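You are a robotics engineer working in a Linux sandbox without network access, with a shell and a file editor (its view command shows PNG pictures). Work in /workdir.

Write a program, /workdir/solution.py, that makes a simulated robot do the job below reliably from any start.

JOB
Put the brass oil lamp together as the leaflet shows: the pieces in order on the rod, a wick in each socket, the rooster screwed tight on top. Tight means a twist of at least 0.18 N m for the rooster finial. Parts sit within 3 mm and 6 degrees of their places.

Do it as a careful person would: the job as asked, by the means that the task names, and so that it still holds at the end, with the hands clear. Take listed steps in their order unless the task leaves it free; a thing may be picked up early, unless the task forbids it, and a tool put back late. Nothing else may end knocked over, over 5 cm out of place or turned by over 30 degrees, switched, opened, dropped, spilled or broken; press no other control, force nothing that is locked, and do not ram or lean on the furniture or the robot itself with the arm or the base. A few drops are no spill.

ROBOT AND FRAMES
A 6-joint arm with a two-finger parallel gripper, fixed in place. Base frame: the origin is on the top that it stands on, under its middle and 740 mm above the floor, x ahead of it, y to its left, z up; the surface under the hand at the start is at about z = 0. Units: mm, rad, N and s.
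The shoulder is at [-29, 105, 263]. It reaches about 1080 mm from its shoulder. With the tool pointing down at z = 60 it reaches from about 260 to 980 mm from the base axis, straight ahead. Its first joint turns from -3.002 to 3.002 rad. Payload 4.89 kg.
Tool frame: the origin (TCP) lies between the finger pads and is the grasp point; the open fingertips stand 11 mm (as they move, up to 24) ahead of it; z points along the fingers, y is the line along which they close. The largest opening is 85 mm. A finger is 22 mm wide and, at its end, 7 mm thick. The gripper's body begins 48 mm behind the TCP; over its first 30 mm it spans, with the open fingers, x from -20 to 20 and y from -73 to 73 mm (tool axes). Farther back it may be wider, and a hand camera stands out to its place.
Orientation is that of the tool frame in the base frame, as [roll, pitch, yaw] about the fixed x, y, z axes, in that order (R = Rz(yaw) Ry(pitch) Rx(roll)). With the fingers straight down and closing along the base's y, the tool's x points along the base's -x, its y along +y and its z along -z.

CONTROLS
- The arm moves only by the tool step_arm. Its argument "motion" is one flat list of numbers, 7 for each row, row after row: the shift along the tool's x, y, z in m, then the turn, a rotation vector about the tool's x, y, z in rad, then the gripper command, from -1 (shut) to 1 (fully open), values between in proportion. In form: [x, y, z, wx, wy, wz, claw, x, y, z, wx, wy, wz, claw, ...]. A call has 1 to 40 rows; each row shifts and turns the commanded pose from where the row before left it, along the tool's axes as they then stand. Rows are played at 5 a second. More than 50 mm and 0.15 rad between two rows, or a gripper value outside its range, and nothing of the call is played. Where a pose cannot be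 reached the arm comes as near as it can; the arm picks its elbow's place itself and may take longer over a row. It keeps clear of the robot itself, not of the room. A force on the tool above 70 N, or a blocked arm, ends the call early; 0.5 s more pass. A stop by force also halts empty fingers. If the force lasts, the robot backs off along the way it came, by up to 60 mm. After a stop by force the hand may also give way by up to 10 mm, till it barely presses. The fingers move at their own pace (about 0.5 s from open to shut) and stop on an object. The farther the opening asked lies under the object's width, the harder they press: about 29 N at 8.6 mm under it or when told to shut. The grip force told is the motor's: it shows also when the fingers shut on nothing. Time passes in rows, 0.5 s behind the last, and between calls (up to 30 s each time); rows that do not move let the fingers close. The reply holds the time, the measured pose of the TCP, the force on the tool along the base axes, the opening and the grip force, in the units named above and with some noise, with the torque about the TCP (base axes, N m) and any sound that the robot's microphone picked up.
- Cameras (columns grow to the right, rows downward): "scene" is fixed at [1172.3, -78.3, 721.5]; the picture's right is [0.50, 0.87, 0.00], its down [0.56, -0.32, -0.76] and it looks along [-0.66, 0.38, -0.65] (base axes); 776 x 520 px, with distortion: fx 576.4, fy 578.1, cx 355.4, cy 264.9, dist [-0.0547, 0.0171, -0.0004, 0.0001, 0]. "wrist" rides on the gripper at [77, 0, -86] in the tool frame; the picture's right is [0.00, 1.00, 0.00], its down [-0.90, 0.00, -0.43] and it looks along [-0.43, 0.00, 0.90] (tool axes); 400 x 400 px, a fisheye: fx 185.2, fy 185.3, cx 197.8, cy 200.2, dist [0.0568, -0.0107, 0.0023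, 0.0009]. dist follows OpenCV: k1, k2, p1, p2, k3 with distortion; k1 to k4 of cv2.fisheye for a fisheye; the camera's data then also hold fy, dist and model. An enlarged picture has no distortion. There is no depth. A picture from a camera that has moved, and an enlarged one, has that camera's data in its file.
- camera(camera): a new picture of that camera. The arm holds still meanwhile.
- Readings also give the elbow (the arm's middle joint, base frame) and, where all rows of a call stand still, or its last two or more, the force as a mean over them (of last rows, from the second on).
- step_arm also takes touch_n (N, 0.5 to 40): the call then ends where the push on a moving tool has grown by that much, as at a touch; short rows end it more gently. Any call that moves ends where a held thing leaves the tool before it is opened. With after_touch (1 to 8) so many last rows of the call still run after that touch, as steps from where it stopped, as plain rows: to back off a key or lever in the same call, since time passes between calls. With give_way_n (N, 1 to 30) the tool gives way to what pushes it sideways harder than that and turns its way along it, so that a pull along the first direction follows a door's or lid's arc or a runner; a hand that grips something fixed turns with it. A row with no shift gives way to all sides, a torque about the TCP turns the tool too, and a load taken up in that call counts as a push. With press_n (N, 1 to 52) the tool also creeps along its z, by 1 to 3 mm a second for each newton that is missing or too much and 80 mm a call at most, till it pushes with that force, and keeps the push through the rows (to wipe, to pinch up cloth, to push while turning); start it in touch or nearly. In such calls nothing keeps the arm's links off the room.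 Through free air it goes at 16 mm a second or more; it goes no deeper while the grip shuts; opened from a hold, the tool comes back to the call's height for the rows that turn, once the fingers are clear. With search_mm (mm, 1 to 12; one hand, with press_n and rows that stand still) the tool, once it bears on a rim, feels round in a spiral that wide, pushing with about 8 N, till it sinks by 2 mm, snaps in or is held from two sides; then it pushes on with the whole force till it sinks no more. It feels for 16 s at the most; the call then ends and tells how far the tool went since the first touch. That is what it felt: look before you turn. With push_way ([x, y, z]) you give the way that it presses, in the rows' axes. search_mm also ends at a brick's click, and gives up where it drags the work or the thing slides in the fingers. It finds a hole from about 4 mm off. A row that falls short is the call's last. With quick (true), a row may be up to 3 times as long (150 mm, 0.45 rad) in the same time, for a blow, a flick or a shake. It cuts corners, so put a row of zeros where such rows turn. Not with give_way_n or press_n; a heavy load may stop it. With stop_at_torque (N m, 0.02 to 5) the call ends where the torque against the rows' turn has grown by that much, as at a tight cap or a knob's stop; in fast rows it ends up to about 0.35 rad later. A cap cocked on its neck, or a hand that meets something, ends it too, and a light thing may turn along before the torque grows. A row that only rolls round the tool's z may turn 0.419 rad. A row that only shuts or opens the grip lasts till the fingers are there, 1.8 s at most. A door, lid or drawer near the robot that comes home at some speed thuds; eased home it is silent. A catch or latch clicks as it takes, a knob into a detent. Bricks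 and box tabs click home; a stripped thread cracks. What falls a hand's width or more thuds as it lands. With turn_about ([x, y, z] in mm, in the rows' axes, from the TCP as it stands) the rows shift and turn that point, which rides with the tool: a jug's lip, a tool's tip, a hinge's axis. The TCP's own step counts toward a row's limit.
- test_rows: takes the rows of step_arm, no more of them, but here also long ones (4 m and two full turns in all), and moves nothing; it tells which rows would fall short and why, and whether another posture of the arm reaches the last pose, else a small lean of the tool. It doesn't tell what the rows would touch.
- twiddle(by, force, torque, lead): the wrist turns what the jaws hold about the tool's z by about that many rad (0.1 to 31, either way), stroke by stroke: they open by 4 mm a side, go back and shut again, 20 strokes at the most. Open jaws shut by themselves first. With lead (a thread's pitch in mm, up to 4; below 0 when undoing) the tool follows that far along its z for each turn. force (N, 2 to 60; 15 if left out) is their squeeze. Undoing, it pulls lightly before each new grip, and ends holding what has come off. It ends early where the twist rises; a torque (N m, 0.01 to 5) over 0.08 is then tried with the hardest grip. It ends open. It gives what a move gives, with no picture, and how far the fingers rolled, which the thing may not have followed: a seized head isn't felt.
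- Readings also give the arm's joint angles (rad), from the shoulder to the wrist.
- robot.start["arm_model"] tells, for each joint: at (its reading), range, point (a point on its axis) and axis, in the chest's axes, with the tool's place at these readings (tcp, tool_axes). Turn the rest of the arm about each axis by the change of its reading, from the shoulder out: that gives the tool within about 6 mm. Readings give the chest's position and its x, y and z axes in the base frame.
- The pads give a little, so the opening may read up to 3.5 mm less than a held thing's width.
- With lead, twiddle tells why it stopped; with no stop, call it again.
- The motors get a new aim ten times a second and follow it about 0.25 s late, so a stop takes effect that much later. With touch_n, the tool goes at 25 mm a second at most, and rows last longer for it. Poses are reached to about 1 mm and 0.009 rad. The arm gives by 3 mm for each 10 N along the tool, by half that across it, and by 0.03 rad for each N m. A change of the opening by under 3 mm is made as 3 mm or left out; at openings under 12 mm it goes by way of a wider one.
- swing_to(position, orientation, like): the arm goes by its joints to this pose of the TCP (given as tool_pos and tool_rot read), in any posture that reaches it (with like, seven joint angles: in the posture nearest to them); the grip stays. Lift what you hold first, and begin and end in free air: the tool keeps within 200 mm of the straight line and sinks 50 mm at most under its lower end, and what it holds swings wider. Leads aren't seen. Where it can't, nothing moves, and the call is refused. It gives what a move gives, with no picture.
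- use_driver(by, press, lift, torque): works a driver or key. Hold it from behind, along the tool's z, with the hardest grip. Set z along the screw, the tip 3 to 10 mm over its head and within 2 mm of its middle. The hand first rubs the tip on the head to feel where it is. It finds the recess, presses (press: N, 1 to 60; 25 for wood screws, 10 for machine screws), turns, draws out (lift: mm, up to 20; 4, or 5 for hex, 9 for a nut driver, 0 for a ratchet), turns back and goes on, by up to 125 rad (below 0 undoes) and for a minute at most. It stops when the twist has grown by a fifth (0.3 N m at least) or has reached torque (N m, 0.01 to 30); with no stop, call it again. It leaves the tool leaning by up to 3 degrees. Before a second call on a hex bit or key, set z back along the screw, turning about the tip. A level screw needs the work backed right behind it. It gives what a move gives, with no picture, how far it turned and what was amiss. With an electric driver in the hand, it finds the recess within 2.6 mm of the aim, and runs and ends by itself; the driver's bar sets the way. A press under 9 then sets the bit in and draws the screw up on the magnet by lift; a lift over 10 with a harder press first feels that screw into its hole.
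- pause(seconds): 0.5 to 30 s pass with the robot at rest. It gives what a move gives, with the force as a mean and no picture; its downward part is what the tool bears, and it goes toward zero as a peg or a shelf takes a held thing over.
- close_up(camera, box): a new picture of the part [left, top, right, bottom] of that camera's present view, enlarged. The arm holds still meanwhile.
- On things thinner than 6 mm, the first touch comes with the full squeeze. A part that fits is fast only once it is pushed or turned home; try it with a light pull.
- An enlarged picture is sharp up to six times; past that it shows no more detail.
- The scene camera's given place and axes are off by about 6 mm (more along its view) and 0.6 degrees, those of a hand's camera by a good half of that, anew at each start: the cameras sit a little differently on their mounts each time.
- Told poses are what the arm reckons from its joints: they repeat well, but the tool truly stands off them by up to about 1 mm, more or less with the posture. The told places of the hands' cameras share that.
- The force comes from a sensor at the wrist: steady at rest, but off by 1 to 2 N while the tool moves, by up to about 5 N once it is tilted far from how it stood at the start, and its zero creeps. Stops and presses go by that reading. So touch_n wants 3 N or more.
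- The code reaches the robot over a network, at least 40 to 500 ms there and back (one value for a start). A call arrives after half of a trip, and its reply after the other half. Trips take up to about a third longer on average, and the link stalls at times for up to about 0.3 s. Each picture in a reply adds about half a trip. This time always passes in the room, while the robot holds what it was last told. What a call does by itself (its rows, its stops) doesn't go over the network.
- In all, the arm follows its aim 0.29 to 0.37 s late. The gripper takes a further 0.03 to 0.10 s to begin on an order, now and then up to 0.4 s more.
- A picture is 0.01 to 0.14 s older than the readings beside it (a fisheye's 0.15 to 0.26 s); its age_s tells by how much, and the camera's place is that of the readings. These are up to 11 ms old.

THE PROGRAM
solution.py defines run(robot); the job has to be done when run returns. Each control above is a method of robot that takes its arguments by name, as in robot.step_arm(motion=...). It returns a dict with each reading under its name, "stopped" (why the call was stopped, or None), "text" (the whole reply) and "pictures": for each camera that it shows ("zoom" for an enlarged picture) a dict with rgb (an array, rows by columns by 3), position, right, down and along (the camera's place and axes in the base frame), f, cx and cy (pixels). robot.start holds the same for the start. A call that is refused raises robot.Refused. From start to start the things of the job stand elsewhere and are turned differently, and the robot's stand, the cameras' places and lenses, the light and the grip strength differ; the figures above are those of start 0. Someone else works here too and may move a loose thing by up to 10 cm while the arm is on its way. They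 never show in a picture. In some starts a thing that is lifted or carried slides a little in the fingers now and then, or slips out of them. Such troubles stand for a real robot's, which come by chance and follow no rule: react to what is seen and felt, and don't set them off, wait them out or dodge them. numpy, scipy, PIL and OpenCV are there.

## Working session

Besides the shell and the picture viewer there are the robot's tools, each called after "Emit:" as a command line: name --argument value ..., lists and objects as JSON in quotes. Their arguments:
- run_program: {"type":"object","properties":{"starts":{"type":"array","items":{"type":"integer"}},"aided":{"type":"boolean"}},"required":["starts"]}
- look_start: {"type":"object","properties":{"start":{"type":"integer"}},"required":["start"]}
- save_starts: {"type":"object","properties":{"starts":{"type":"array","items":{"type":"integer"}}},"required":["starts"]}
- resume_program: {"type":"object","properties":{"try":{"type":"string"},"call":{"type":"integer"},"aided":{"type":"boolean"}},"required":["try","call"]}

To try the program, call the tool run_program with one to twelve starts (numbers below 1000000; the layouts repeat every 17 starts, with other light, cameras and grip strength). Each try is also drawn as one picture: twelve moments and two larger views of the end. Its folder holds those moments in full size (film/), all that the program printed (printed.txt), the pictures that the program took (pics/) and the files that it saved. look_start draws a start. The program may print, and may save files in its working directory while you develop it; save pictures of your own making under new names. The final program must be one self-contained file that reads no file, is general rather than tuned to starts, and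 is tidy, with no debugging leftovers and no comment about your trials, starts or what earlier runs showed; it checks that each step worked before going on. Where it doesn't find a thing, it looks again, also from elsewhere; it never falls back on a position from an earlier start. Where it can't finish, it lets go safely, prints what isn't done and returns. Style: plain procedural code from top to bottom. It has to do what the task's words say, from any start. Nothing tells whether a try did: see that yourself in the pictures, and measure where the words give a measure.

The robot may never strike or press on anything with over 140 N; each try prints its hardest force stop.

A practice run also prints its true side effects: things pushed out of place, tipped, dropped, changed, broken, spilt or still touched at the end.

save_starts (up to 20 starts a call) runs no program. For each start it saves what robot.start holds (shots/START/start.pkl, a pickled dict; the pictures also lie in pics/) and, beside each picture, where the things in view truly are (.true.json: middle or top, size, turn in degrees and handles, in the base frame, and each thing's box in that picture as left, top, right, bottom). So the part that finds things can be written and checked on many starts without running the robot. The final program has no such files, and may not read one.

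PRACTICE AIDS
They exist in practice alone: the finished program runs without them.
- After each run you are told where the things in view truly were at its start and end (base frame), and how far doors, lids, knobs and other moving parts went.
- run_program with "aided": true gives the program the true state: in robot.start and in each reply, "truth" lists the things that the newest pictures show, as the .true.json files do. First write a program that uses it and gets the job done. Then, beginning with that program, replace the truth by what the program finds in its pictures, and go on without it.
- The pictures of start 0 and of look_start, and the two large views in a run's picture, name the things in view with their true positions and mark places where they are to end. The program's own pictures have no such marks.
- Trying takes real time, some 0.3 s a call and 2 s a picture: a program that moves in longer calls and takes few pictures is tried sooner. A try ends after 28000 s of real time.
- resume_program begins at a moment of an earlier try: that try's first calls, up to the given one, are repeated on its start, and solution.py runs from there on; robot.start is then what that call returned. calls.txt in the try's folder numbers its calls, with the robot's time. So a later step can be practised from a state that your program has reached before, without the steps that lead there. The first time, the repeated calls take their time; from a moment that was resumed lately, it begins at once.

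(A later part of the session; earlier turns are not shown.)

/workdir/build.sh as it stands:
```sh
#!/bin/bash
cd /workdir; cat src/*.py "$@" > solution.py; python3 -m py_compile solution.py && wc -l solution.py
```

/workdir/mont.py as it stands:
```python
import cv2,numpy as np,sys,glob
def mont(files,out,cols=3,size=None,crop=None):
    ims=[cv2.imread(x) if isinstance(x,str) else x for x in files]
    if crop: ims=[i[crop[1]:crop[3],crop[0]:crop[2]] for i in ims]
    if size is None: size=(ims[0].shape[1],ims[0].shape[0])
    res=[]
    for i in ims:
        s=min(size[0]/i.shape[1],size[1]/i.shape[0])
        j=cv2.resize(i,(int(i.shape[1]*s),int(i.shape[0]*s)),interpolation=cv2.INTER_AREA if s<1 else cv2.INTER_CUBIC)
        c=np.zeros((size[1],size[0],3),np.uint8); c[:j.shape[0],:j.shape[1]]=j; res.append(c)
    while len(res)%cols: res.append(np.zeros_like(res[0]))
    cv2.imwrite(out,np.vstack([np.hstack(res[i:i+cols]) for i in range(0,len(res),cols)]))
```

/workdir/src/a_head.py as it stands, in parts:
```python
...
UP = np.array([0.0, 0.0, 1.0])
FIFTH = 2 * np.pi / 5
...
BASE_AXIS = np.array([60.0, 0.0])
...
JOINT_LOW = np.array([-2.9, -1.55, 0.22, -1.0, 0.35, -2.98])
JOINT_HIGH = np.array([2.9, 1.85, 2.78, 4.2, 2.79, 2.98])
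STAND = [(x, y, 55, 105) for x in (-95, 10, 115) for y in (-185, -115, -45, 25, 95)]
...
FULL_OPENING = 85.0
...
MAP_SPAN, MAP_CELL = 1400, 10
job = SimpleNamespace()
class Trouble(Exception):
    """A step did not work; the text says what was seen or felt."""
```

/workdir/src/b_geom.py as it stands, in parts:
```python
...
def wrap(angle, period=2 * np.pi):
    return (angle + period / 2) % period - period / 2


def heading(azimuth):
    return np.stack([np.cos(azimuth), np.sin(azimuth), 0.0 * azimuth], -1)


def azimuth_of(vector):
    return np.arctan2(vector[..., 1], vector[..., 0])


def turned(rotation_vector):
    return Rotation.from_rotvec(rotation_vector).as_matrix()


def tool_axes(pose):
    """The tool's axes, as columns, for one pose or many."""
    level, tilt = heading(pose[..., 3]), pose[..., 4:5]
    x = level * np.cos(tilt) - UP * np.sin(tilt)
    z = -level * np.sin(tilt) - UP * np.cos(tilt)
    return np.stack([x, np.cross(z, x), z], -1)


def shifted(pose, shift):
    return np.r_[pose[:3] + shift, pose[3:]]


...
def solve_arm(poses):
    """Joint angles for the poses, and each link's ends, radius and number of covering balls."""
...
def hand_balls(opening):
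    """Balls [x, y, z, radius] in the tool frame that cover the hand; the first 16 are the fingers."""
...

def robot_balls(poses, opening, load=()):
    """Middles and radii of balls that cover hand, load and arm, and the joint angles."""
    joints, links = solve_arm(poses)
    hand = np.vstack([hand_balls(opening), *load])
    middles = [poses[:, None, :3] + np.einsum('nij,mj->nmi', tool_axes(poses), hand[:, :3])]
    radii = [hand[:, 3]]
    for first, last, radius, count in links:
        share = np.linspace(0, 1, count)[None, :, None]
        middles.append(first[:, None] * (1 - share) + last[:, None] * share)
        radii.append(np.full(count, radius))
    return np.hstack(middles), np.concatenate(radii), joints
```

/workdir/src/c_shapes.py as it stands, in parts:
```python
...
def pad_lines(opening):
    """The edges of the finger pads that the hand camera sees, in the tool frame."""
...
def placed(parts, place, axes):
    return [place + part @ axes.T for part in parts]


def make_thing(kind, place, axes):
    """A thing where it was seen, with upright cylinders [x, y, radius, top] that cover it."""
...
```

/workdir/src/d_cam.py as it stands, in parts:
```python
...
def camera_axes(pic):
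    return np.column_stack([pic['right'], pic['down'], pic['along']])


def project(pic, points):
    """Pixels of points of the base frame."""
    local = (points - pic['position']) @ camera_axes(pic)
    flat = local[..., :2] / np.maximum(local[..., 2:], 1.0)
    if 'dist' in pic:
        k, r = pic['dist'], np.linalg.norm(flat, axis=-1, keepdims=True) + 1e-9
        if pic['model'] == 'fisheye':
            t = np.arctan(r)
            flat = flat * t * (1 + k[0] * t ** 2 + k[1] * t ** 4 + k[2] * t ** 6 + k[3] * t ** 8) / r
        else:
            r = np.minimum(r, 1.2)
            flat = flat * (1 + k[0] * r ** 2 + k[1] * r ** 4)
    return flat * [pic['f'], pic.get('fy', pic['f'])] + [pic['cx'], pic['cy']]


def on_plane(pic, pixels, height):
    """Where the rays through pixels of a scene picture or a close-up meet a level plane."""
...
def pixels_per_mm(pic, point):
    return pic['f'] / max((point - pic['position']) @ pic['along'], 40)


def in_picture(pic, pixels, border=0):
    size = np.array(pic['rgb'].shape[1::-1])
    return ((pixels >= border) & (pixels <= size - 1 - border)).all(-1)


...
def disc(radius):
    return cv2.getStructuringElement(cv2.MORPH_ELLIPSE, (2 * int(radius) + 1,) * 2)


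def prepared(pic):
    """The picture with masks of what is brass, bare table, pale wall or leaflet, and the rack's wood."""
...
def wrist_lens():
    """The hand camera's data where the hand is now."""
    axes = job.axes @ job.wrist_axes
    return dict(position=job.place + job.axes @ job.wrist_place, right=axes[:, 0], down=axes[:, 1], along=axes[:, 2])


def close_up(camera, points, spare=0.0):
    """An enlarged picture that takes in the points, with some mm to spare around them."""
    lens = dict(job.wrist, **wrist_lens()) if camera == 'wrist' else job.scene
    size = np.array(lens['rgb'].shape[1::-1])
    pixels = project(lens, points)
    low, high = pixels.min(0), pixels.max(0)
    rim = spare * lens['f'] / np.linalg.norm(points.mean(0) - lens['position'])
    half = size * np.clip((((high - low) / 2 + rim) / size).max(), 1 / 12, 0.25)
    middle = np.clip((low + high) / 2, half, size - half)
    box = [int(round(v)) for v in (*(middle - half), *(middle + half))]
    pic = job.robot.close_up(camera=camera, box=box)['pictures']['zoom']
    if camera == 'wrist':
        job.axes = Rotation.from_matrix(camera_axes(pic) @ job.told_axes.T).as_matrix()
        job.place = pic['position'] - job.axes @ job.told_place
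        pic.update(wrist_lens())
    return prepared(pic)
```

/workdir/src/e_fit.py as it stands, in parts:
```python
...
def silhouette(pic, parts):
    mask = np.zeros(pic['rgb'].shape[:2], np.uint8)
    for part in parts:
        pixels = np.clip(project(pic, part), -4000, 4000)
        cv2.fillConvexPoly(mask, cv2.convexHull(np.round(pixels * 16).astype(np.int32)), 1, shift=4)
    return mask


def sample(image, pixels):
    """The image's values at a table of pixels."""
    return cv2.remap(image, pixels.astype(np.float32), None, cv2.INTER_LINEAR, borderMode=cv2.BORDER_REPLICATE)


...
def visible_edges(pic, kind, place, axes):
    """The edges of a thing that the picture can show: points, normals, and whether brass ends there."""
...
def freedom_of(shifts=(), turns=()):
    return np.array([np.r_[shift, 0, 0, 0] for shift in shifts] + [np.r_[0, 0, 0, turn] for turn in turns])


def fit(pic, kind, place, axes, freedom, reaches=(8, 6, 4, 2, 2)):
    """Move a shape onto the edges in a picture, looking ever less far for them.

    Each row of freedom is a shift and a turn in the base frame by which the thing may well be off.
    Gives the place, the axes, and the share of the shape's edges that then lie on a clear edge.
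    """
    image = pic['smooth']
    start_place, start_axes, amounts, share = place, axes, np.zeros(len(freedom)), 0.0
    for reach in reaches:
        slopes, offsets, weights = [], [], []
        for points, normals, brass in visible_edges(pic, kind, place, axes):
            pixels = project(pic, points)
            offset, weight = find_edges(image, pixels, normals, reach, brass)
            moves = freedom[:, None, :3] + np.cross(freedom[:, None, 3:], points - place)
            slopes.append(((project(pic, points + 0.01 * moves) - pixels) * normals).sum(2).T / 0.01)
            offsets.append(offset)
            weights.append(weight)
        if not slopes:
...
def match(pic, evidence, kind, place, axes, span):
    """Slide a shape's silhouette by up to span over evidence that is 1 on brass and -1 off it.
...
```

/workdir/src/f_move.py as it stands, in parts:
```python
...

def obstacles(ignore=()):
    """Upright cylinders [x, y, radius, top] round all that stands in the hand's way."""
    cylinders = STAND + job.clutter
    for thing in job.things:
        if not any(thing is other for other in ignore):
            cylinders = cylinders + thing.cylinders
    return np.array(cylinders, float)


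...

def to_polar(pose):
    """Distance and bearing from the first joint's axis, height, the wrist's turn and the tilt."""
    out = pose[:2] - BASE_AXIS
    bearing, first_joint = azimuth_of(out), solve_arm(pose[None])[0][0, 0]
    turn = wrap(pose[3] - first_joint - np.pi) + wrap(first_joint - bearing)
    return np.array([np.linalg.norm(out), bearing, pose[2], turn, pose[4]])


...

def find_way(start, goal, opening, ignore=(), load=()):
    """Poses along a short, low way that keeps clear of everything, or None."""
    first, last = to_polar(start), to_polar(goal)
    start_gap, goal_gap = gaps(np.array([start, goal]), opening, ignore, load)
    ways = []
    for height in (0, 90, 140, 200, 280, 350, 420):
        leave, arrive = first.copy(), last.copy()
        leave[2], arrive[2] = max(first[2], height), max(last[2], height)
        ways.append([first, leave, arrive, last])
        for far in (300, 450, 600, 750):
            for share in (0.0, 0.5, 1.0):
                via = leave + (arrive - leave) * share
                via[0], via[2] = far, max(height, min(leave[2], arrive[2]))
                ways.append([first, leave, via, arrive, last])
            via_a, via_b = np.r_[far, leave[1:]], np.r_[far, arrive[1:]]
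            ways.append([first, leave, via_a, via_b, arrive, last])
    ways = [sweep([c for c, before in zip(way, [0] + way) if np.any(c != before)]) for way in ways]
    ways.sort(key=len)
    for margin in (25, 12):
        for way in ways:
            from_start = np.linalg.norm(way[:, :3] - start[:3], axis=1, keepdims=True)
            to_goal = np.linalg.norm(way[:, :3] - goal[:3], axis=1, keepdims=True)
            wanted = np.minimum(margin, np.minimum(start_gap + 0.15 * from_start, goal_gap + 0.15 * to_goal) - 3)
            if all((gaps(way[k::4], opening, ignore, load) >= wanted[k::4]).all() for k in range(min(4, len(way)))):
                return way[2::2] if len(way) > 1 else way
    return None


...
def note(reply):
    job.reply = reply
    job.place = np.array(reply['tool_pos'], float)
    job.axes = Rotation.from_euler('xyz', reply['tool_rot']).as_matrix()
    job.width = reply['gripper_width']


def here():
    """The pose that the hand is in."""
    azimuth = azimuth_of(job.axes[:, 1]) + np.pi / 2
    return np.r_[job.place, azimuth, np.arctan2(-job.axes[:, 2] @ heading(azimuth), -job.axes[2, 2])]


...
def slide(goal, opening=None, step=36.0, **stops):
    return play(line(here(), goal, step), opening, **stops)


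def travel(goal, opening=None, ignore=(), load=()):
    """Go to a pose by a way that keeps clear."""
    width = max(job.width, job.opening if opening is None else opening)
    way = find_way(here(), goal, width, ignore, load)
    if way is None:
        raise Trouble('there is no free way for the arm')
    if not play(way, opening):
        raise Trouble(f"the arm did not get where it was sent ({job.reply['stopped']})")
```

View /workdir/v/a.png

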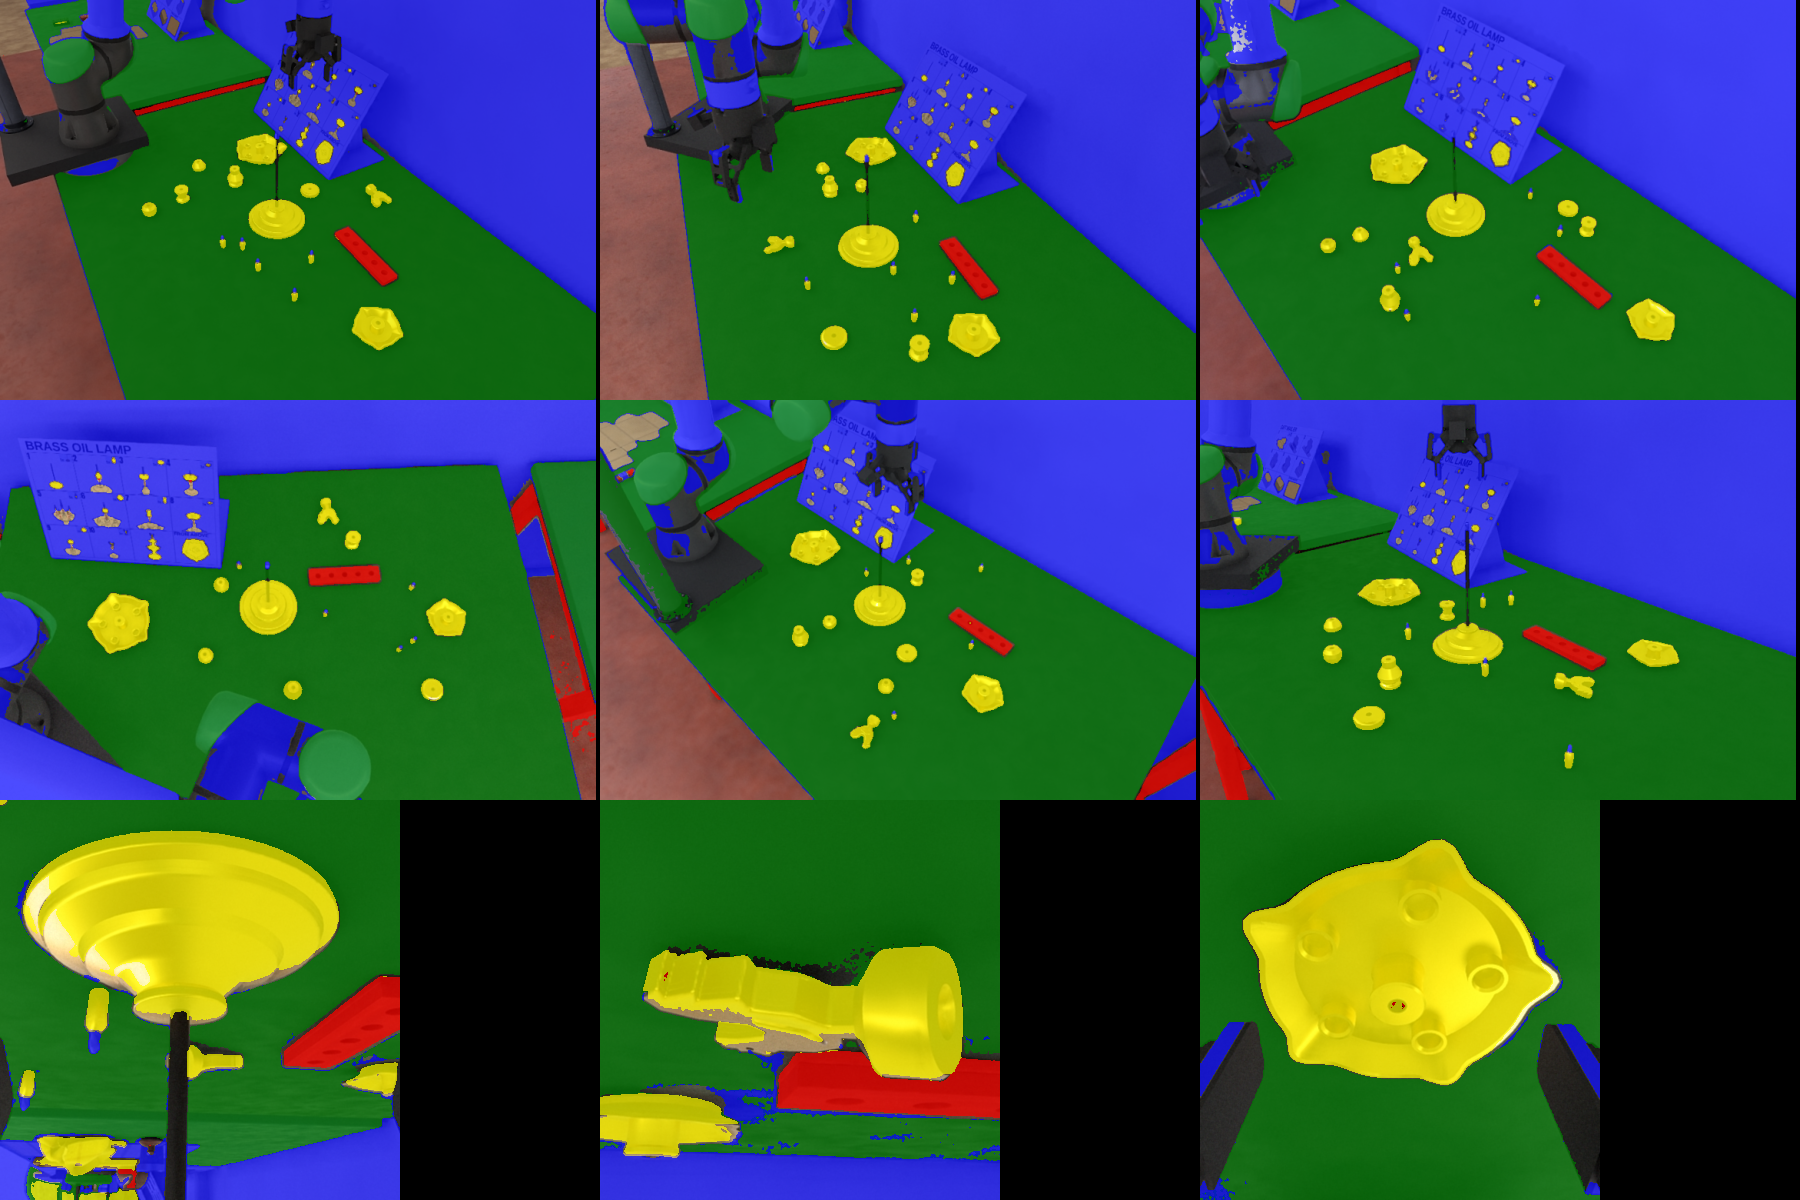

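```bash
cd /workdir && python3 - <<'E'
s=open('src/e_fit.py').read()
s=s.replace('''def fit(pic, kind, place, axes, freedom, reaches=(8, 6, 4, 2, 2)):
    """Move a shape onto the edges in a picture, looking ever less far for them.
''','''def fit(pic, kind, place, axes, freedom, slack=3.0):
    """Move a shape onto the edges in a picture, which lie up to slack mm off at first.
''').replace("    for reach in reaches:\n","    for reach in np.round(np.geomspace(max(slack * pixels_per_mm(pic, place), 3), 1.6, 6)):\n")
open('src/e_fit.py','w').write(s)
s=open('src/f_move.py').read()
a=s.index('def obstacles('); b=s.index('def to_polar(')
s=s[:a]+'''def obstacles(ignore=None):
    """Upright cylinders [x, y, radius, top] round all that stands in the hand's way."""
    cylinders = STAND + job.rack
    for thing in job.things:
        if thing is not ignore:
            cylinders = cylinders + thing.cylinders
            if thing.kind is job.lamp_kind:
                cylinders.append((*thing.place[:2], ROD_RADIUS + 1, ROD_TOP + 1))
    return cylinders


def load_balls():
    """Balls in the tool frame that cover what the hand holds."""
    if job.held is None:
        return np.empty((0, 4))
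    points = np.vstack(job.held.parts)
    points = points[np.unique(np.round(points / 18), axis=0, return_index=True)[1]]
    return np.column_stack([points, np.full(len(points), 4.0)])


def gaps(poses, opening, cylinders):
    """For each pose, the gaps of the robot's balls to things, wall and table; very negative out of reach."""
    middles, radii, joints = robot_balls(poses, opening, load_balls())
    to_things = np.full(middles.shape[:2], 500.0)
    for x, y, radius, top in cylinders:
        across, over = np.hypot(middles[..., 0] - x, middles[..., 1] - y) - radius, middles[..., 2] - top
        gap = np.where((across > 0) & (over > 0), np.hypot(across, over), np.maximum(across, over))
        to_things = np.minimum(to_things, gap)
    to_table = (middles[..., 2] - radii)[:, 16:len(hand_balls(opening))] + 8
    reached = ((joints > JOINT_LOW) & (joints < JOINT_HIGH)).all(1)
    return np.where(reached[:, None], np.hstack([to_things - radii, wall_gap(middles) - radii, to_table]), -500.0)


def wall_gap(points):
    cell = np.clip((points[..., :2] + MAP_SPAN) / MAP_CELL, 0, len(job.wall_gap) - 1).astype(int)
    return job.wall_gap[cell[..., 0], cell[..., 1]]


def merits(options, opening, cylinders):
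    """For each list of poses, the room that it leaves, less a little for an awkward turn of the wrist."""
    options = np.array(options)
    room = gaps(options.reshape(-1, 5), opening, cylinders).min(1).reshape(options.shape[:2]).min(1)
    awkward = np.abs(wrap(options[:, 0, 3] - azimuth_of(BASE_AXIS - options[:, 0, :2])))
    return np.minimum(room, 20) + np.clip(room - 20, 0, 40) / 10 - awkward


def choose(options, opening, cylinders, purpose):
    """The best of several lists of poses."""
    merit = merits(options, opening, cylinders)
    if merit.max() < -2:
        raise Trouble(f'the hand has no room to {purpose}')
    return np.array(options[merit.argmax()])


'''+s[b:]
s=s.replace("def find_way(start, goal, opening, ignore=(), load=()):","def find_way(start, goal, opening):")
s=s.replace("    start_gap, goal_gap = gaps(np.array([start, goal]), opening, ignore, load)\n","    cylinders = obstacles()\n    start_gap, goal_gap = gaps(np.array([start, goal]), opening, cylinders)\n")
s=s.replace("gaps(way[k::4], opening, ignore, load)","gaps(way[k::4], opening, cylinders)")
s=s.replace("def travel(goal, opening=None, ignore=(), load=()):","def travel(goal, opening=None):").replace("find_way(here(), goal, width, ignore, load)","find_way(here(), goal, width)")
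s=s.rstrip()+'''


def settle(goal, point, way_in, opening=None, **stops):
    """Come to a pose from a shift away, in stages that take out the arm's error at a point of the tool."""
    bias = np.zeros(5)
    for share in (1.0, 0.45, 0.15, 0.0):
        stage = shifted(goal, share * way_in)
        if not slide(stage + bias, opening, **stops):
            return None
        bias[4] += stage[4] - here()[4]
        bias[:3] += stage[:3] + tool_axes(stage) @ point - job.place - job.axes @ point
    return bias


'''
open('src/f_move.py','w').write(s)
s=open('src/b_geom.py').read()
s=s.replace("def robot_balls(poses, opening, load=()):","def robot_balls(poses, opening, load):").replace("np.vstack([hand_balls(opening), *load])","np.vstack([hand_balls(opening), load])")
open('src/b_geom.py','w').write(s)
E
cat > src/g_look.py <<'E'
# ---------------------------------------------------------------- looking round

def robot_mask(pic):
    """Where arm, hand and load may hide the room in a scene picture."""
    middles, radii, _ = robot_balls(here()[None], job.width, load_balls())
    mask = np.zeros(pic['brass'].shape, np.uint8)
    for middle, radius, pixel in zip(middles[0], radii, np.clip(project(pic, middles[0]), -4000, 4000)):
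        cv2.circle(mask, (int(pixel[0]), int(pixel[1])), int((1.2 * radius + 14) * pixels_per_mm(pic, middle)), 1, -1)
    return mask > 0


def contours(mask):
    """The outlines of a mask's patches, the largest first."""
    found = cv2.findContours(mask.astype(np.uint8), cv2.RETR_EXTERNAL, cv2.CHAIN_APPROX_NONE)[0]
    return sorted(found, key=cv2.contourArea, reverse=True)


def filled(pic, contour):
    return cv2.drawContours(np.zeros(pic['brass'].shape, np.uint8), [contour], 0, 1, -1)


def map_room():
    """Take a scene picture, and note from it where wall, leaflet and wick rack are."""
    job.scene = prepared(job.robot.camera(camera='scene')['pictures']['scene'])
    job.scene['position'] = job.scene['position'] + job.scene_shift
    pic, free = job.scene, ~robot_mask(job.scene)
    pic['brass'] &= free
    pale = cv2.morphologyEx((pic['pale'] & free).astype(np.uint8), cv2.MORPH_OPEN, disc(2))
    steps = np.arange(-MAP_SPAN, MAP_SPAN, MAP_CELL) + MAP_CELL / 2
    cells = np.stack(np.meshgrid(steps, steps, [0.0], indexing='ij'), -1)[:, :, 0]
    for contour in contours(pale)[:1]:
        job.wall = job.wall | (sample(filled(pic, contour), project(pic, cells)) > 0)
        job.wall_gap = MAP_CELL * cv2.distanceTransform((~job.wall).astype(np.uint8), cv2.DIST_L2, 5) - 15
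    rack = []
    for contour in contours(pic['wood'] & free)[:6]:
        box = cv2.minAreaRect(on_plane(pic, contour[:, 0], 7).astype(np.float32))
        if 20 < min(box[1]) < 90 and max(box[1]) < 230:
            corners = np.roll(cv2.boxPoints(box), int(box[1][0] < box[1][1]), 0)
            ends = (corners[0] + corners[1]) / 2, (corners[2] + corners[3]) / 2
            rack += [(x, y, min(box[1]) / 2 + 3, 14) for x, y in np.linspace(*ends, 10)[1:-1]]
            rack += [(x, y, 3, 14) for x, y in corners]
    job.rack = rack or job.rack


def park():
    """Take the arm out of the scene camera's view, high above everything."""
    now = here()
    bearings = azimuth_of(now[:2] - BASE_AXIS) + np.arange(-1.8, 1.9, 0.3)
    poses = np.array([np.r_[BASE_AXIS + far * heading(bearing)[:2], 400, bearing + np.pi, now[4]]
                      for far in (380, 520) for bearing in bearings])
    middles, radii, _ = robot_balls(poses, job.width, load_balls())
    off_middle = np.linalg.norm(project(job.scene, middles) - [job.scene['cx'], job.scene['cy']], axis=2)
    sizes = (radii / np.linalg.norm(middles - job.scene['position'], axis=2)) ** 2
    cost = (sizes * np.exp(-(off_middle / 240) ** 2)).sum(1) + 1e-5 * np.linalg.norm(poses[:, :3] - now[:3], axis=1)
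    cost[gaps(poses, job.width, obstacles()).min(1) < 0] = np.inf
    roomy = wall_gap(middles).min(1) > 150
    travel(poses[np.argmin(cost + ~roomy)])


def calibrate_wrist():
    """Correct the hand camera's place by the finger pads, whose own place is known."""
    pads = SimpleNamespace(solid=[], lines=pad_lines(job.width))
    pic = close_up('wrist', np.vstack(placed(pads.lines, job.place, job.axes)), 6)
    points, normals, _ = zip(*visible_edges(pic, pads, job.place, job.axes))
    points, normals = np.vstack(points)[::2], np.vstack(normals)[::2]
    sight = (job.place - pic['position']) / np.linalg.norm(job.place - pic['position'])
    steps = np.arange(-9, 9.1, 0.4)
    shifts = np.stack(np.meshgrid(steps, steps, steps[::5]), -1).reshape(-1, 3)
    shifts = shifts @ [pic['right'], np.cross(sight, pic['right']), sight]
    pixels = project(pic, points + shifts[:, None])
    change = np.linalg.norm(sample(pic['smooth'], pixels + 1.5 * normals)
                            - sample(pic['smooth'], pixels - 1.5 * normals), axis=2)
    shift = shifts[(change / (change + 25)).mean(1).argmax()]
    place, axes, share = fit(pic, pads, job.place + shift, job.axes, freedom_of(3 * np.eye(3), [0.01 * sight]), 1.0)
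    if share < 0.5:
        return False
    back = axes.T @ job.axes
    job.wrist_place = back @ (job.wrist_place - job.axes.T @ (place - job.place))
    job.wrist_axes = back @ job.wrist_axes
    return True


def evidence_of(pic):
    return pic['brass'] - 0.6 * pic['bare'] - 0.4 * (pic['bare'] | pic['pale'] | pic['wood']).astype(np.float32)


def patches_on_table(pic, brass):
    """The brass patches that stand on the table within reach, each as mask and middle."""
    patches = []
    for contour in contours(brass)[:60]:
        middle = on_plane(pic, contour[:, 0].mean(0), 12)
        scale, mask = pixels_per_mm(pic, middle), filled(pic, contour)
        around = (cv2.dilate(mask, disc(2 + 2 * scale)) > 0) & ~pic['brass']
        if (mask.sum() > 45 * scale ** 2 and np.linalg.norm(middle[:2]) < 1250 and wall_gap(middle) > -15
                and pic['bare'][around].sum() > 0.35 * around.sum()):
            patches.append((mask, middle))
    return patches


def on_table(kind):
    return freedom_of([[4, 0, 0], [0, 4, 0], [0, 0, 0.5]], [0.2 * UP] if kind.period else [])


def recognise(pic, evidence, mask):
    """The thing that best explains a brass patch, and how well it does so, from 0 to 1."""
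    pixels = np.argwhere(mask)[:, ::-1]
    scale = pixels_per_mm(pic, on_plane(pic, pixels.mean(0), 12))
    span = np.ptp(pixels, axis=0).max() / scale / 2 + 4
    whole = in_picture(pic, pixels, 2).all()
    tries = []
    for kind in [job.lamp_kind, *job.loose_kinds]:
        for rest in kind.rests:
            matches = []
            round_so = not kind.period and abs(rest[2, 2]) > 0.99
            for yaw in [0] if round_so else np.arange(0, kind.period or 2 * np.pi, FIFTH / 5):
                axes = turned(yaw * UP) @ rest
                points = kind.points @ axes.T
                middle = points.mean(0)
                place = on_plane(pic, pixels.mean(0), middle[2] - points[:, 2].min()) - middle
                if whole and np.ptp(project(pic, place + points), axis=0).max() > 4 * span * scale:
                    break
                matches.append((*match(pic, evidence, kind, place, axes, span), kind, axes))
            tries += sorted(matches, key=lambda found: -found[0])[:1]
    best, best_worth = None, 0.0
    for _, agreement, place, kind, axes in sorted(tries, key=lambda found: -found[0])[:5]:
        place, axes, share = fit(pic, kind, place, axes, on_table(kind))
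        thing = make_thing(kind, place, axes)
        covered = silhouette(pic, thing.parts)[mask > 0].mean()
        worth = share * max(agreement, 0) ** 0.5 * covered ** 0.15
        if worth > best_worth:
            best, best_worth = thing, worth
    return best, best_worth


def take_stock(pic):
    """Bring the list of things up to date from a close-up."""
    evidence, found = evidence_of(pic), []
    scale = pixels_per_mm(pic, on_plane(pic, np.array(pic['brass'].shape[::-1]) / 2, 0))
    brass = cv2.morphologyEx(pic['brass'].astype(np.uint8), cv2.MORPH_CLOSE, disc(2 * scale))
    if 'dist' not in pic and pic['position'][2] > job.place[2] + 100:
        brass[robot_mask(pic)] = 0
    for _ in range(20):
        patches = patches_on_table(pic, cv2.morphologyEx(brass, cv2.MORPH_OPEN, disc(1.5 * scale)))
        if not patches:
            break
        mask = patches[0][0]
        thing, worth = recognise(pic, evidence, mask)
        if worth > 0.3:
            mask = cv2.dilate(silhouette(pic, thing.parts), disc(2 * scale))
            if in_picture(pic, project(pic, np.vstack(thing.parts))).mean() > 0.85:
                found.append(thing)
        brass[mask > 0], evidence[mask > 0] = 0, 0
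    forget_vanished(pic)
    job.things = found + [old for old in job.things if not any(
        np.linalg.norm(old.middle - new.middle) < 25 or old.kind is new.kind is not WICK for new in found)]


def forget_vanished(pic):
    """Drop the things from the list in whose place the picture shows the bare table."""
    for thing in list(job.things):
        mask = silhouette(pic, thing.parts) > 0
        if in_picture(pic, project(pic, thing.middle), 2) and mask.any() and pic['bare'][mask].mean() > 0.6:
            job.things = [other for other in job.things if other is not thing]


def survey():
    """Find the things on the table with the scene camera."""
    park()
    map_room()
    forget_vanished(job.scene)
    patches = patches_on_table(job.scene, job.scene['brass'])
    while patches:
        pic = close_up('scene', patches[0][1][None], 100)
        take_stock(pic)
        outlines = [on_plane(job.scene, np.argwhere(mask)[:, ::-1], 12) for mask, _ in patches[1:]]
        patches = [patch for patch, points in zip(patches[1:], outlines)
                   if not in_picture(pic, project(pic, points), 25).all()]


E
python3 - <<'E'
s=open('/workdir/src/d_cam.py').read()
s=s.replace("""        pic.update(wrist_lens())
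""","""        pic.update(wrist_lens())
    else:
        pic['position'] = lens['position']
""")
s=s.replace("    return prepared(pic)\n","    return dict(prepared(pic), camera=camera)\n")
open('/workdir/src/d_cam.py','w').write(s)
s=open('/workdir/src/g_look.py').read()
s=s.replace("if 'dist' not in pic and pic['position'][2] > job.place[2] + 100:","if pic['camera'] == 'scene':")
s=s.replace("return pic['brass'] - 0.6 * pic['bare'] - 0.4 * (pic['bare'] | pic['pale'] | pic['wood']).astype(np.float32)","return (pic['brass'] - 0.6 * pic['bare'] - 0.4 * (pic['bare'] | pic['pale'] | pic['wood'])).astype(np.float32)")
open('/workdir/src/g_look.py','w').write(s)
E
cat > src/z_run.py <<'E'
def begin(robot):
    """Set up what the program knows, from the readings and pictures of the start."""
    job.robot, job.wrist = robot, robot.start['pictures']['wrist']
    note(robot.start)
    job.aim_place, job.aim_axes, job.opening = job.place, job.axes, FULL_OPENING
    job.told_place = job.wrist_place = job.axes.T @ (job.wrist['position'] - job.place)
    job.told_axes = job.wrist_axes = job.axes.T @ camera_axes(job.wrist)
    job.things, job.rack, job.held, job.scene_shift = [], [], None, np.zeros(3)
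    job.wall = np.zeros((2 * MAP_SPAN // MAP_CELL,) * 2, bool)
    job.wall_gap = np.full(job.wall.shape, 500.0)
    job.lamp_kind, job.loose_kinds = FOOT, [*PIECES, WICK, ROOSTER]


E
cat > exp/rec.py <<'E'
import pickle, time
np.set_printoptions(precision=2,suppress=True,linewidth=170)
class Rec:
    def __init__(s,robot): s.r=robot; s.start=robot.start; s.log=[('start',{},robot.start)]; s.Refused=robot.Refused
    def __getattr__(s,name):
        def f(**k):
            out=getattr(s.r,name)(**k); s.log.append((name,k,pickle.loads(pickle.dumps(out)))); return out
        return f
    def save(s): pickle.dump(s.log,open('log.pkl','wb'))
E
cat > exp/sv.py <<'E'
def run(robot):
    robot=Rec(robot)
    try:
        begin(robot); map_room(); t=time.time(); survey(); print('survey s',time.time()-t)
        for t in job.things: print(t.kind.name,t.middle)
        print(calibrate_wrist(),job.wrist_place-job.told_place,Rotation.from_matrix(job.wrist_axes@job.told_axes.T).as_rotvec()*57.3)
    finally: robot.save()
E
./build.sh exp/rec.py exp/sv.py
```

```text
816 solution.py
```

Emit:
run_program --starts '[16,3]' --aided true

```text
start 16: the program crashed; ended at 1 s after 1 calls; force stops 0; side effects: none; picture: runs/009_start16/film.png
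truly, at the start (base frame, mm): oil lamp foot middle [230.0, 580.0, 119.0], turned 46.0 degrees; tall baluster middle [367.0, 461.0, 24.0], turned -143.0 degrees; flat lamp collar middle [467.0, 452.0, 7.0], turned -169.0 degrees; large oil dish middle [16.0, 379.0, 14.0], turned 25.0 degrees; ball bead middle [301.0, 342.0, 13.0], turned -28.0 degrees; waisted baluster middle [112.0, 527.0, 16.0], turned -75.0 degrees; small oil dish middle [255.0, 922.0, 12.0], turned 140.0 degrees; cone bead middle [178.0, 301.0, 10.0], turned 31.0 degrees; lamp wick middle [60.0, 599.0, 18.0], turned 139.0 degrees; lamp wick middle [42.0, 660.0, 18.0], turned 46.0 degrees; lamp wick middle [212.0, 463.0, 18.0], turned 33.0 degrees; lamp wick middle [329.0, 618.0, 18.0], turned -159.0 degrees; lamp wick middle [541.0, 739.0, 18.0], turned -142.0 degrees; rooster finial middle [363.0, 766.0, 10.0], turned 176.0 degrees; lamp leaflet middle [-258.0, 496.0, 133.0], turned 39.0 degrees
truly, at the end (base frame, mm): oil lamp foot middle [230.0, 580.0, 119.0], turned 46.0 degrees; tall baluster middle [367.0, 461.0, 24.0], turned -143.0 degrees; flat lamp collar middle [467.0, 452.0, 7.0], turned -169.0 degrees; large oil dish middle [16.0, 379.0, 14.0], turned 25.0 degrees; ball bead middle [301.0, 342.0, 13.0], turned -28.0 degrees; waisted baluster middle [112.0, 527.0, 16.0], turned -75.0 degrees; small oil dish middle [255.0, 922.0, 12.0], turned 140.0 degrees; cone bead middle [178.0, 301.0, 10.0], turned 31.0 degrees; lamp wick middle [60.0, 599.0, 18.0], turned 139.0 degrees; lamp wick middle [42.0, 660.0, 18.0], turned 46.0 degrees; lamp wick middle [212.0, 463.0, 18.0], turned 33.0 degrees; lamp wick middle [329.0, 618.0, 18.0], turned -159.0 degrees; lamp wick middle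 [541.0, 739.0, 18.0], turned -142.0 degrees; rooster finial middle [363.0, 766.0, 10.0], turned 176.0 degrees; lamp leaflet middle [-258.0, 496.0, 133.0], turned 39.0 degrees
Traceback (most recent call last):
  File "solution.py", line 813, in run
    begin(robot); map_room(); t=time.time(); survey(); print('survey s',time.time()-t)
                  ~~~~~~~~^^
  File "solution.py", line 644, in map_room
    box = cv2.minAreaRect(on_plane(pic, contour[:, 0], 7).astype(np.float32))
cv2.error: OpenCV(4.12.0) /io/opencv/modules/imgproc/src/convhull.cpp:143: error: (-215:Assertion failed) total >= 0 && (depth == CV_32F || depth == CV_32S) in function 'convexHull'

start 3: the program crashed; ended at 0 s after 1 calls; force stops 0; side effects: none; picture: runs/009_start3/film.png
truly, at the start (base frame, mm): oil lamp foot middle [420.0, 108.0, 119.0], turned 177.0 degrees; tall baluster middle [352.0, 425.0, 24.0], turned 13.0 degrees; flat lamp collar middle [461.0, 266.0, 7.0], turned 23.0 degrees; large oil dish middle [218.0, 385.0, 14.0], turned 5.0 degrees; ball bead middle [260.0, 199.0, 13.0], turned 67.0 degrees; waisted baluster middle [584.0, 271.0, 16.0], turned -149.0 degrees; small oil dish middle [638.0, 167.0, 12.0], turned 175.0 degrees; cone bead middle [187.0, 215.0, 10.0], turned 4.0 degrees; lamp wick middle [673.0, 346.0, 18.0], turned 22.0 degrees; lamp wick middle [450.0, 445.0, 18.0], turned 0.0 degrees; lamp wick middle [838.0, 260.0, 18.0], turned -2.0 degrees; lamp wick middle [613.0, 366.0, 18.0], turned -176.0 degrees; lamp wick middle [760.0, 600.0, 18.0], turned 160.0 degrees; rooster finial middle [378.0, 281.0, 10.0], turned 71.0 degrees
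truly, at the end (base frame, mm): oil lamp foot middle [420.0, 108.0, 119.0], turned 177.0 degrees; tall baluster middle [352.0, 425.0, 24.0], turned 13.0 degrees; flat lamp collar middle [461.0, 266.0, 7.0], turned 23.0 degrees; large oil dish middle [218.0, 385.0, 14.0], turned 5.0 degrees; ball bead middle [260.0, 199.0, 13.0], turned 67.0 degrees; waisted baluster middle [584.0, 271.0, 16.0], turned -149.0 degrees; small oil dish middle [638.0, 167.0, 12.0], turned 175.0 degrees; cone bead middle [187.0, 215.0, 10.0], turned 4.0 degrees; lamp wick middle [673.0, 346.0, 18.0], turned 22.0 degrees; lamp wick middle [450.0, 445.0, 18.0], turned 0.0 degrees; lamp wick middle [838.0, 260.0, 18.0], turned -2.0 degrees; lamp wick middle [613.0, 366.0, 18.0], turned -176.0 degrees; lamp wick middle [760.0, 600.0, 18.0], turned 160.0 degrees; rooster finial middle [378.0, 281.0, 10.0], turned 71.0 degrees
Traceback (most recent call last):
  File "solution.py", line 813, in run
    begin(robot); map_room(); t=time.time(); survey(); print('survey s',time.time()-t)
                  ~~~~~~~~^^
  File "solution.py", line 644, in map_room
    box = cv2.minAreaRect(on_plane(pic, contour[:, 0], 7).astype(np.float32))
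cv2.error: OpenCV(4.12.0) /io/opencv/modules/imgproc/src/convhull.cpp:143: error: (-215:Assertion failed) total >= 0 && (depth == CV_32F || depth == CV_32S) in function 'convexHull'
```

```bash
cd /workdir && sed -i 's/box = cv2.minAreaRect(on_plane(pic, contour\[:, 0\], 7).astype(np.float32))/box = cv2.minAreaRect(on_plane(pic, contour[:, 0], 7)[:, :2].astype(np.float32))/' src/g_look.py && ./build.sh exp/rec.py exp/sv.py && cat > t3.py <<'E'
import pickle,sys,time,numpy as np,cv2,json
import solution as S
from solution import *
class Fake:
    Refused=Exception
    def __init__(s,n):
        s.start=pickle.load(open(f'shots/{n}/start.pkl','rb')); s.p=np.array(s.start['tool_pos']); s.R=Rotation.from_euler('xyz',s.start['tool_rot']).as_matrix(); s.n=0
    def camera(s,camera): return dict(pictures={camera:dict(s.start['pictures'][camera])})
    def step_arm(s,motion,**k):
        for r in np.reshape(motion,(-1,7)):
            assert np.linalg.norm(r[:3])<=0.05 and np.linalg.norm(r[3:6])<=0.15
            s.p=s.p+s.R@r[:3]*1000; s.R=s.R@turned(r[3:6])
        return dict(tool_pos=s.p,tool_rot=Rotation.from_matrix(s.R).as_euler('xyz'),gripper_width=85.2,stopped=None)
    def close_up(s,camera,box):
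        s.n+=1
        p=s.start['pictures'][camera]; z=776/(box[2]-box[0]); q={k:p[k] for k in('position','right','down','along')}
        q.update(f=p['f']*z,cx=(p['cx']-box[0])*z,cy=(p['cy']-box[1])*z)
        u,v=np.meshgrid(np.arange(776.),np.arange(519.)); P=p['position']+1000*(((u-q['cx'])/q['f'])[...,None]*p['right']+((v-q['cy'])/q['f'])[...,None]*p['down']+p['along'])
        q['rgb']=cv2.remap(p['rgb'],project(p,P).astype('f4'),None,cv2.INTER_CUBIC); return dict(pictures=dict(zoom=q))
for n in map(int,sys.argv[1:]):
    r=Fake(n); t=time.time(); begin(r); map_room(); survey(); print(n,time.time()-t,r.n,here(),len(job.rack)); print([(t.kind.name,t.middle.round().tolist()) for t in job.things])
E
python3 t3.py 16 3
```

```text
816 solution.pyTraceback (most recent call last):
  File "/workdir/t3.py", line 21, in <module>
    r=Fake(n); t=time.time(); begin(r); map_room(); survey(); print(n,time.time()-t,r.n,here(),len(job.rack)); print([(t.kind.name,t.middle.round().tolist()) for t in job.things])
                                                    ~~~~~~^^
  File "/workdir/solution.py", line 776, in survey
    park()
    ~~~~^^
  File "/workdir/solution.py", line 665, in park
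    travel(poses[np.argmin(cost + ~roomy)])
    ~~~~~~^^^^^^^^^^^^^^^^^^^^^^^^^^^^^^^^^
  File "/workdir/solution.py", line 592, in travel
    raise Trouble('there is no free way for the arm')
solution.Trouble: there is no free way for the arm
```

```bash
cd /workdir && python3 - <<'E'
s=open('src/f_move.py').read()
s=s.replace("way[:, :3] - start[:3]","way[:, :2] - start[:2]").replace("way[:, :3] - goal[:3]","way[:, :2] - goal[:2]").replace("0.15 * from_start","0.1 * from_start").replace("0.15 * to_goal","0.1 * to_goal")
open('src/f_move.py','w').write(s)
E
./build.sh exp/rec.py exp/sv.py; python3 t3.py 16 3
```

```text
816 solution.pyTraceback (most recent call last):
  File "/workdir/t3.py", line 21, in <module>
    r=Fake(n); t=time.time(); begin(r); map_room(); survey(); print(n,time.time()-t,r.n,here(),len(job.rack)); print([(t.kind.name,t.middle.round().tolist()) for t in job.things])
                                                    ~~~~~~^^
  File "/workdir/solution.py", line 776, in survey
    park()
    ~~~~^^
  File "/workdir/solution.py", line 665, in park
    travel(poses[np.argmin(cost + ~roomy)])
    ~~~~~~^^^^^^^^^^^^^^^^^^^^^^^^^^^^^^^^^
  File "/workdir/solution.py", line 592, in travel
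    raise Trouble('there is no free way for the arm')
solution.Trouble: there is no free way for the arm
```

```bash
cd /workdir && sed -i 's/^for n in map(int,sys.argv\[1:\]):/for n in map(int,sys.argv[1:] if __name__=="__main__" else []):/' t3.py && cat > t4.py <<'E'
from t3 import *
from mont import mont
ims=[]
for n in range(17):
    r=Fake(n); begin(r); map_room()
    print(n,here(),solve_arm(here()[None])[0],gaps(here()[None],85,obstacles()).min().round(),len(job.rack))
    im=np.dstack([job.wall*120]*3).astype('u1'); im=cv2.resize(im,None,fx=2,fy=2,interpolation=0)
    P=lambda x,y:(int((y+1400)/5),int((x+1400)/5))
    for x,y,rr,t in obstacles(): cv2.circle(im,P(x,y),int(rr/5),(0,0,255),1)
    for t in json.load(open(f'shots/{n}/pics/000_scene.true.json')): cv2.circle(im,P(*t['centre'][:2]),int(t['size'][0]/10) if 'leaf' not in t['name'] else 2,(0,255,255),1)
    m,ra,_=robot_balls(here()[None],85,load_balls())
    for a,b in zip(m[0],ra): cv2.circle(im,P(*a[:2]),int(b/5),(255,100,0),1)
    cv2.circle(im,P(*job.scene['position'][:2]),4,(0,255,0),-1)
    ims.append(im[100:,100:])
mont(ims,'v/a.png',6,(320,320))
E
python3 t4.py
```

```text
0 [397.6  462.   275.4    3.14   0.  ] [[0.7  0.23 1.76 1.99 1.57 0.7 ]] -34.0 12Traceback (most recent call last):
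  File "/workdir/t4.py", line 10, in <module>
    for t in json.load(open(f'shots/{n}/pics/000_scene.true.json')): cv2.circle(im,P(*t['centre'][:2]),int(t['size'][0]/10) if 'leaf' not in t['name'] else 2,(0,255,255),1)
                                                                                      ~^^^^^^^^^^
TypeError: string indices must be integers, not 'str'
```

View /workdir/v/a.png

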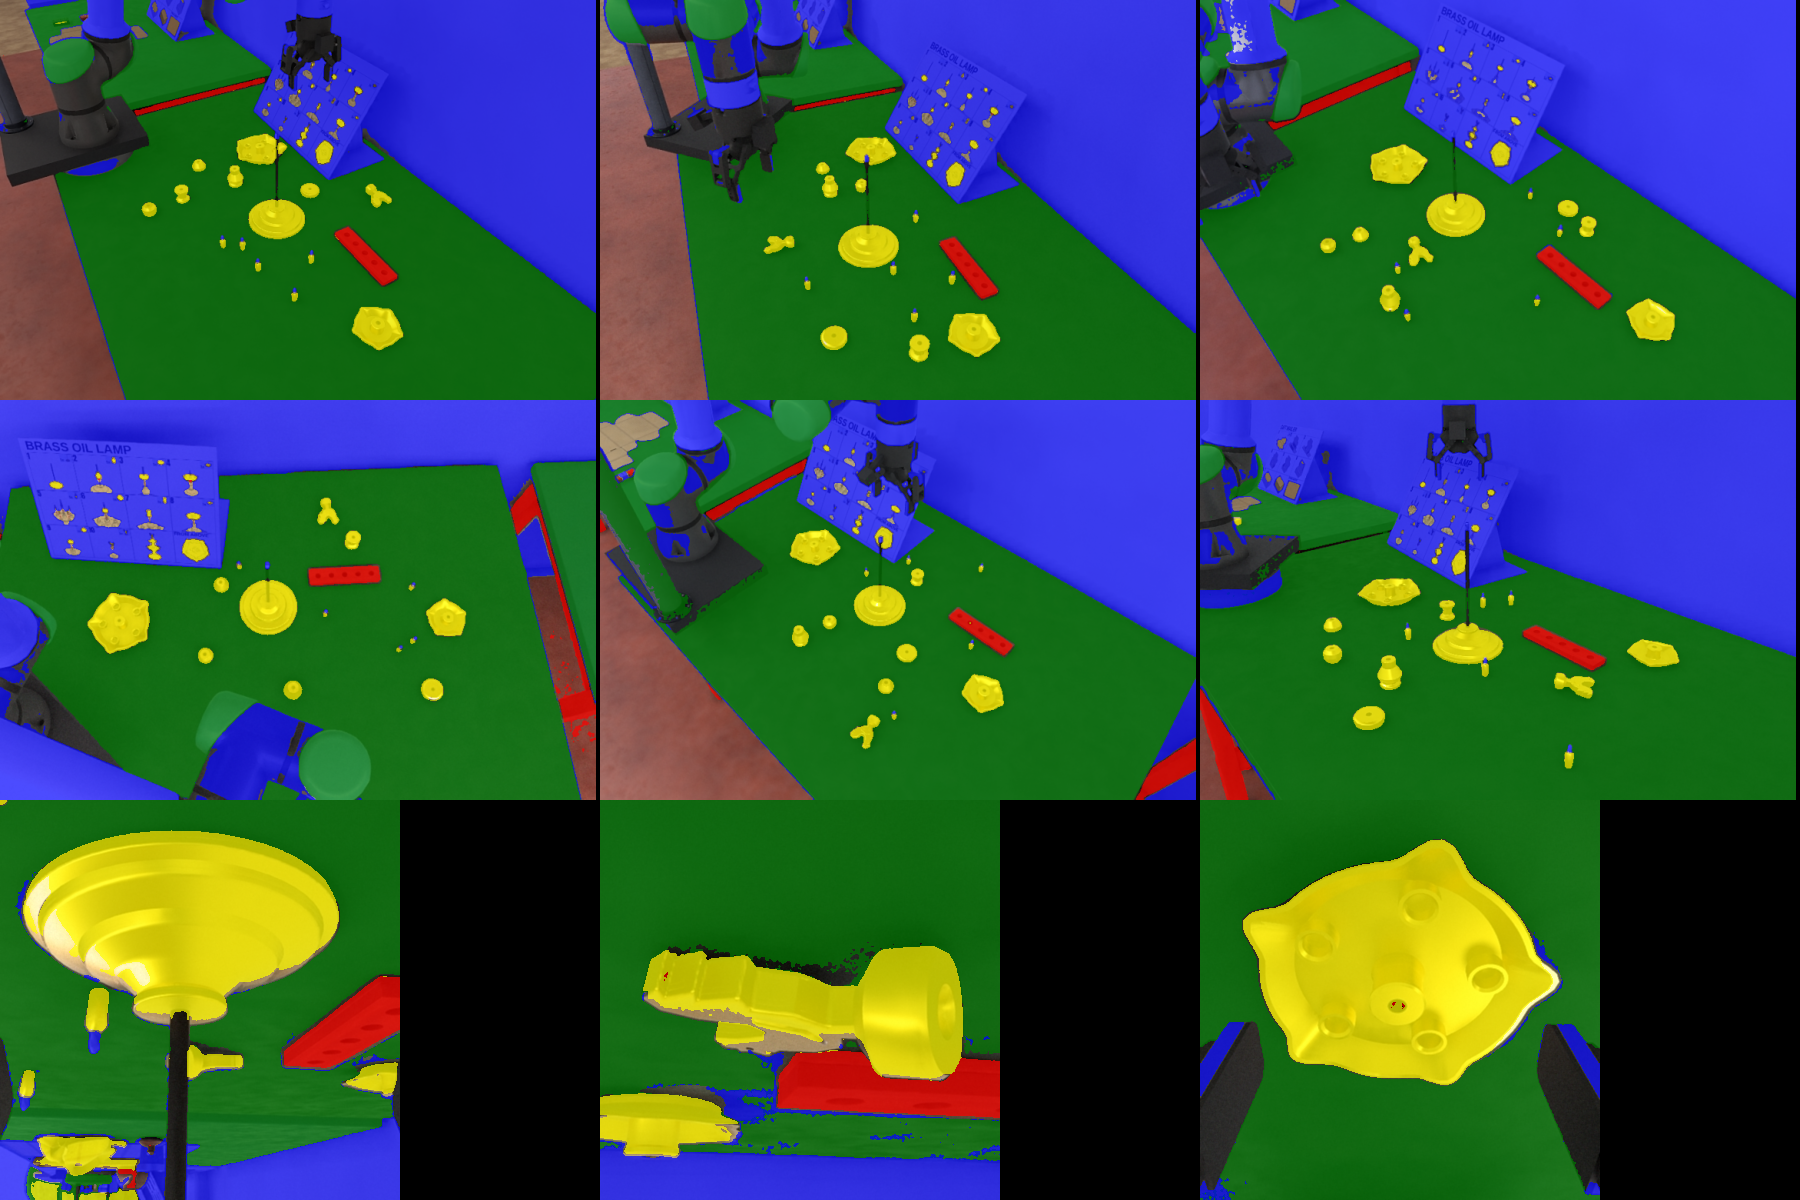

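```bash
cd /workdir && sed -i "s/for t in json.load(open(f'shots\/{n}\/pics\/000_scene.true.json')):/for t in json.load(open(f'shots\/{n}\/pics\/000_scene.true.json'))['things']:/; s/print(n,here(),solve_arm(here()\[None\])\[0\],/print(n,/" t4.py && python3 t4.py | tr '\n' ';'
```

```text
0 -34.0 12;1 90.0 12;2 90.0 12;3 92.0 12;4 90.0 12;5 -38.0 12;6 93.0 12;7 91.0 12;8 -10.0 12;9 -34.0 12;10 85.0 12;11 -63.0 12;12 73.0 24;13 93.0 36;14 -11.0 12;15 92.0 24;16 -63.0 12;
```

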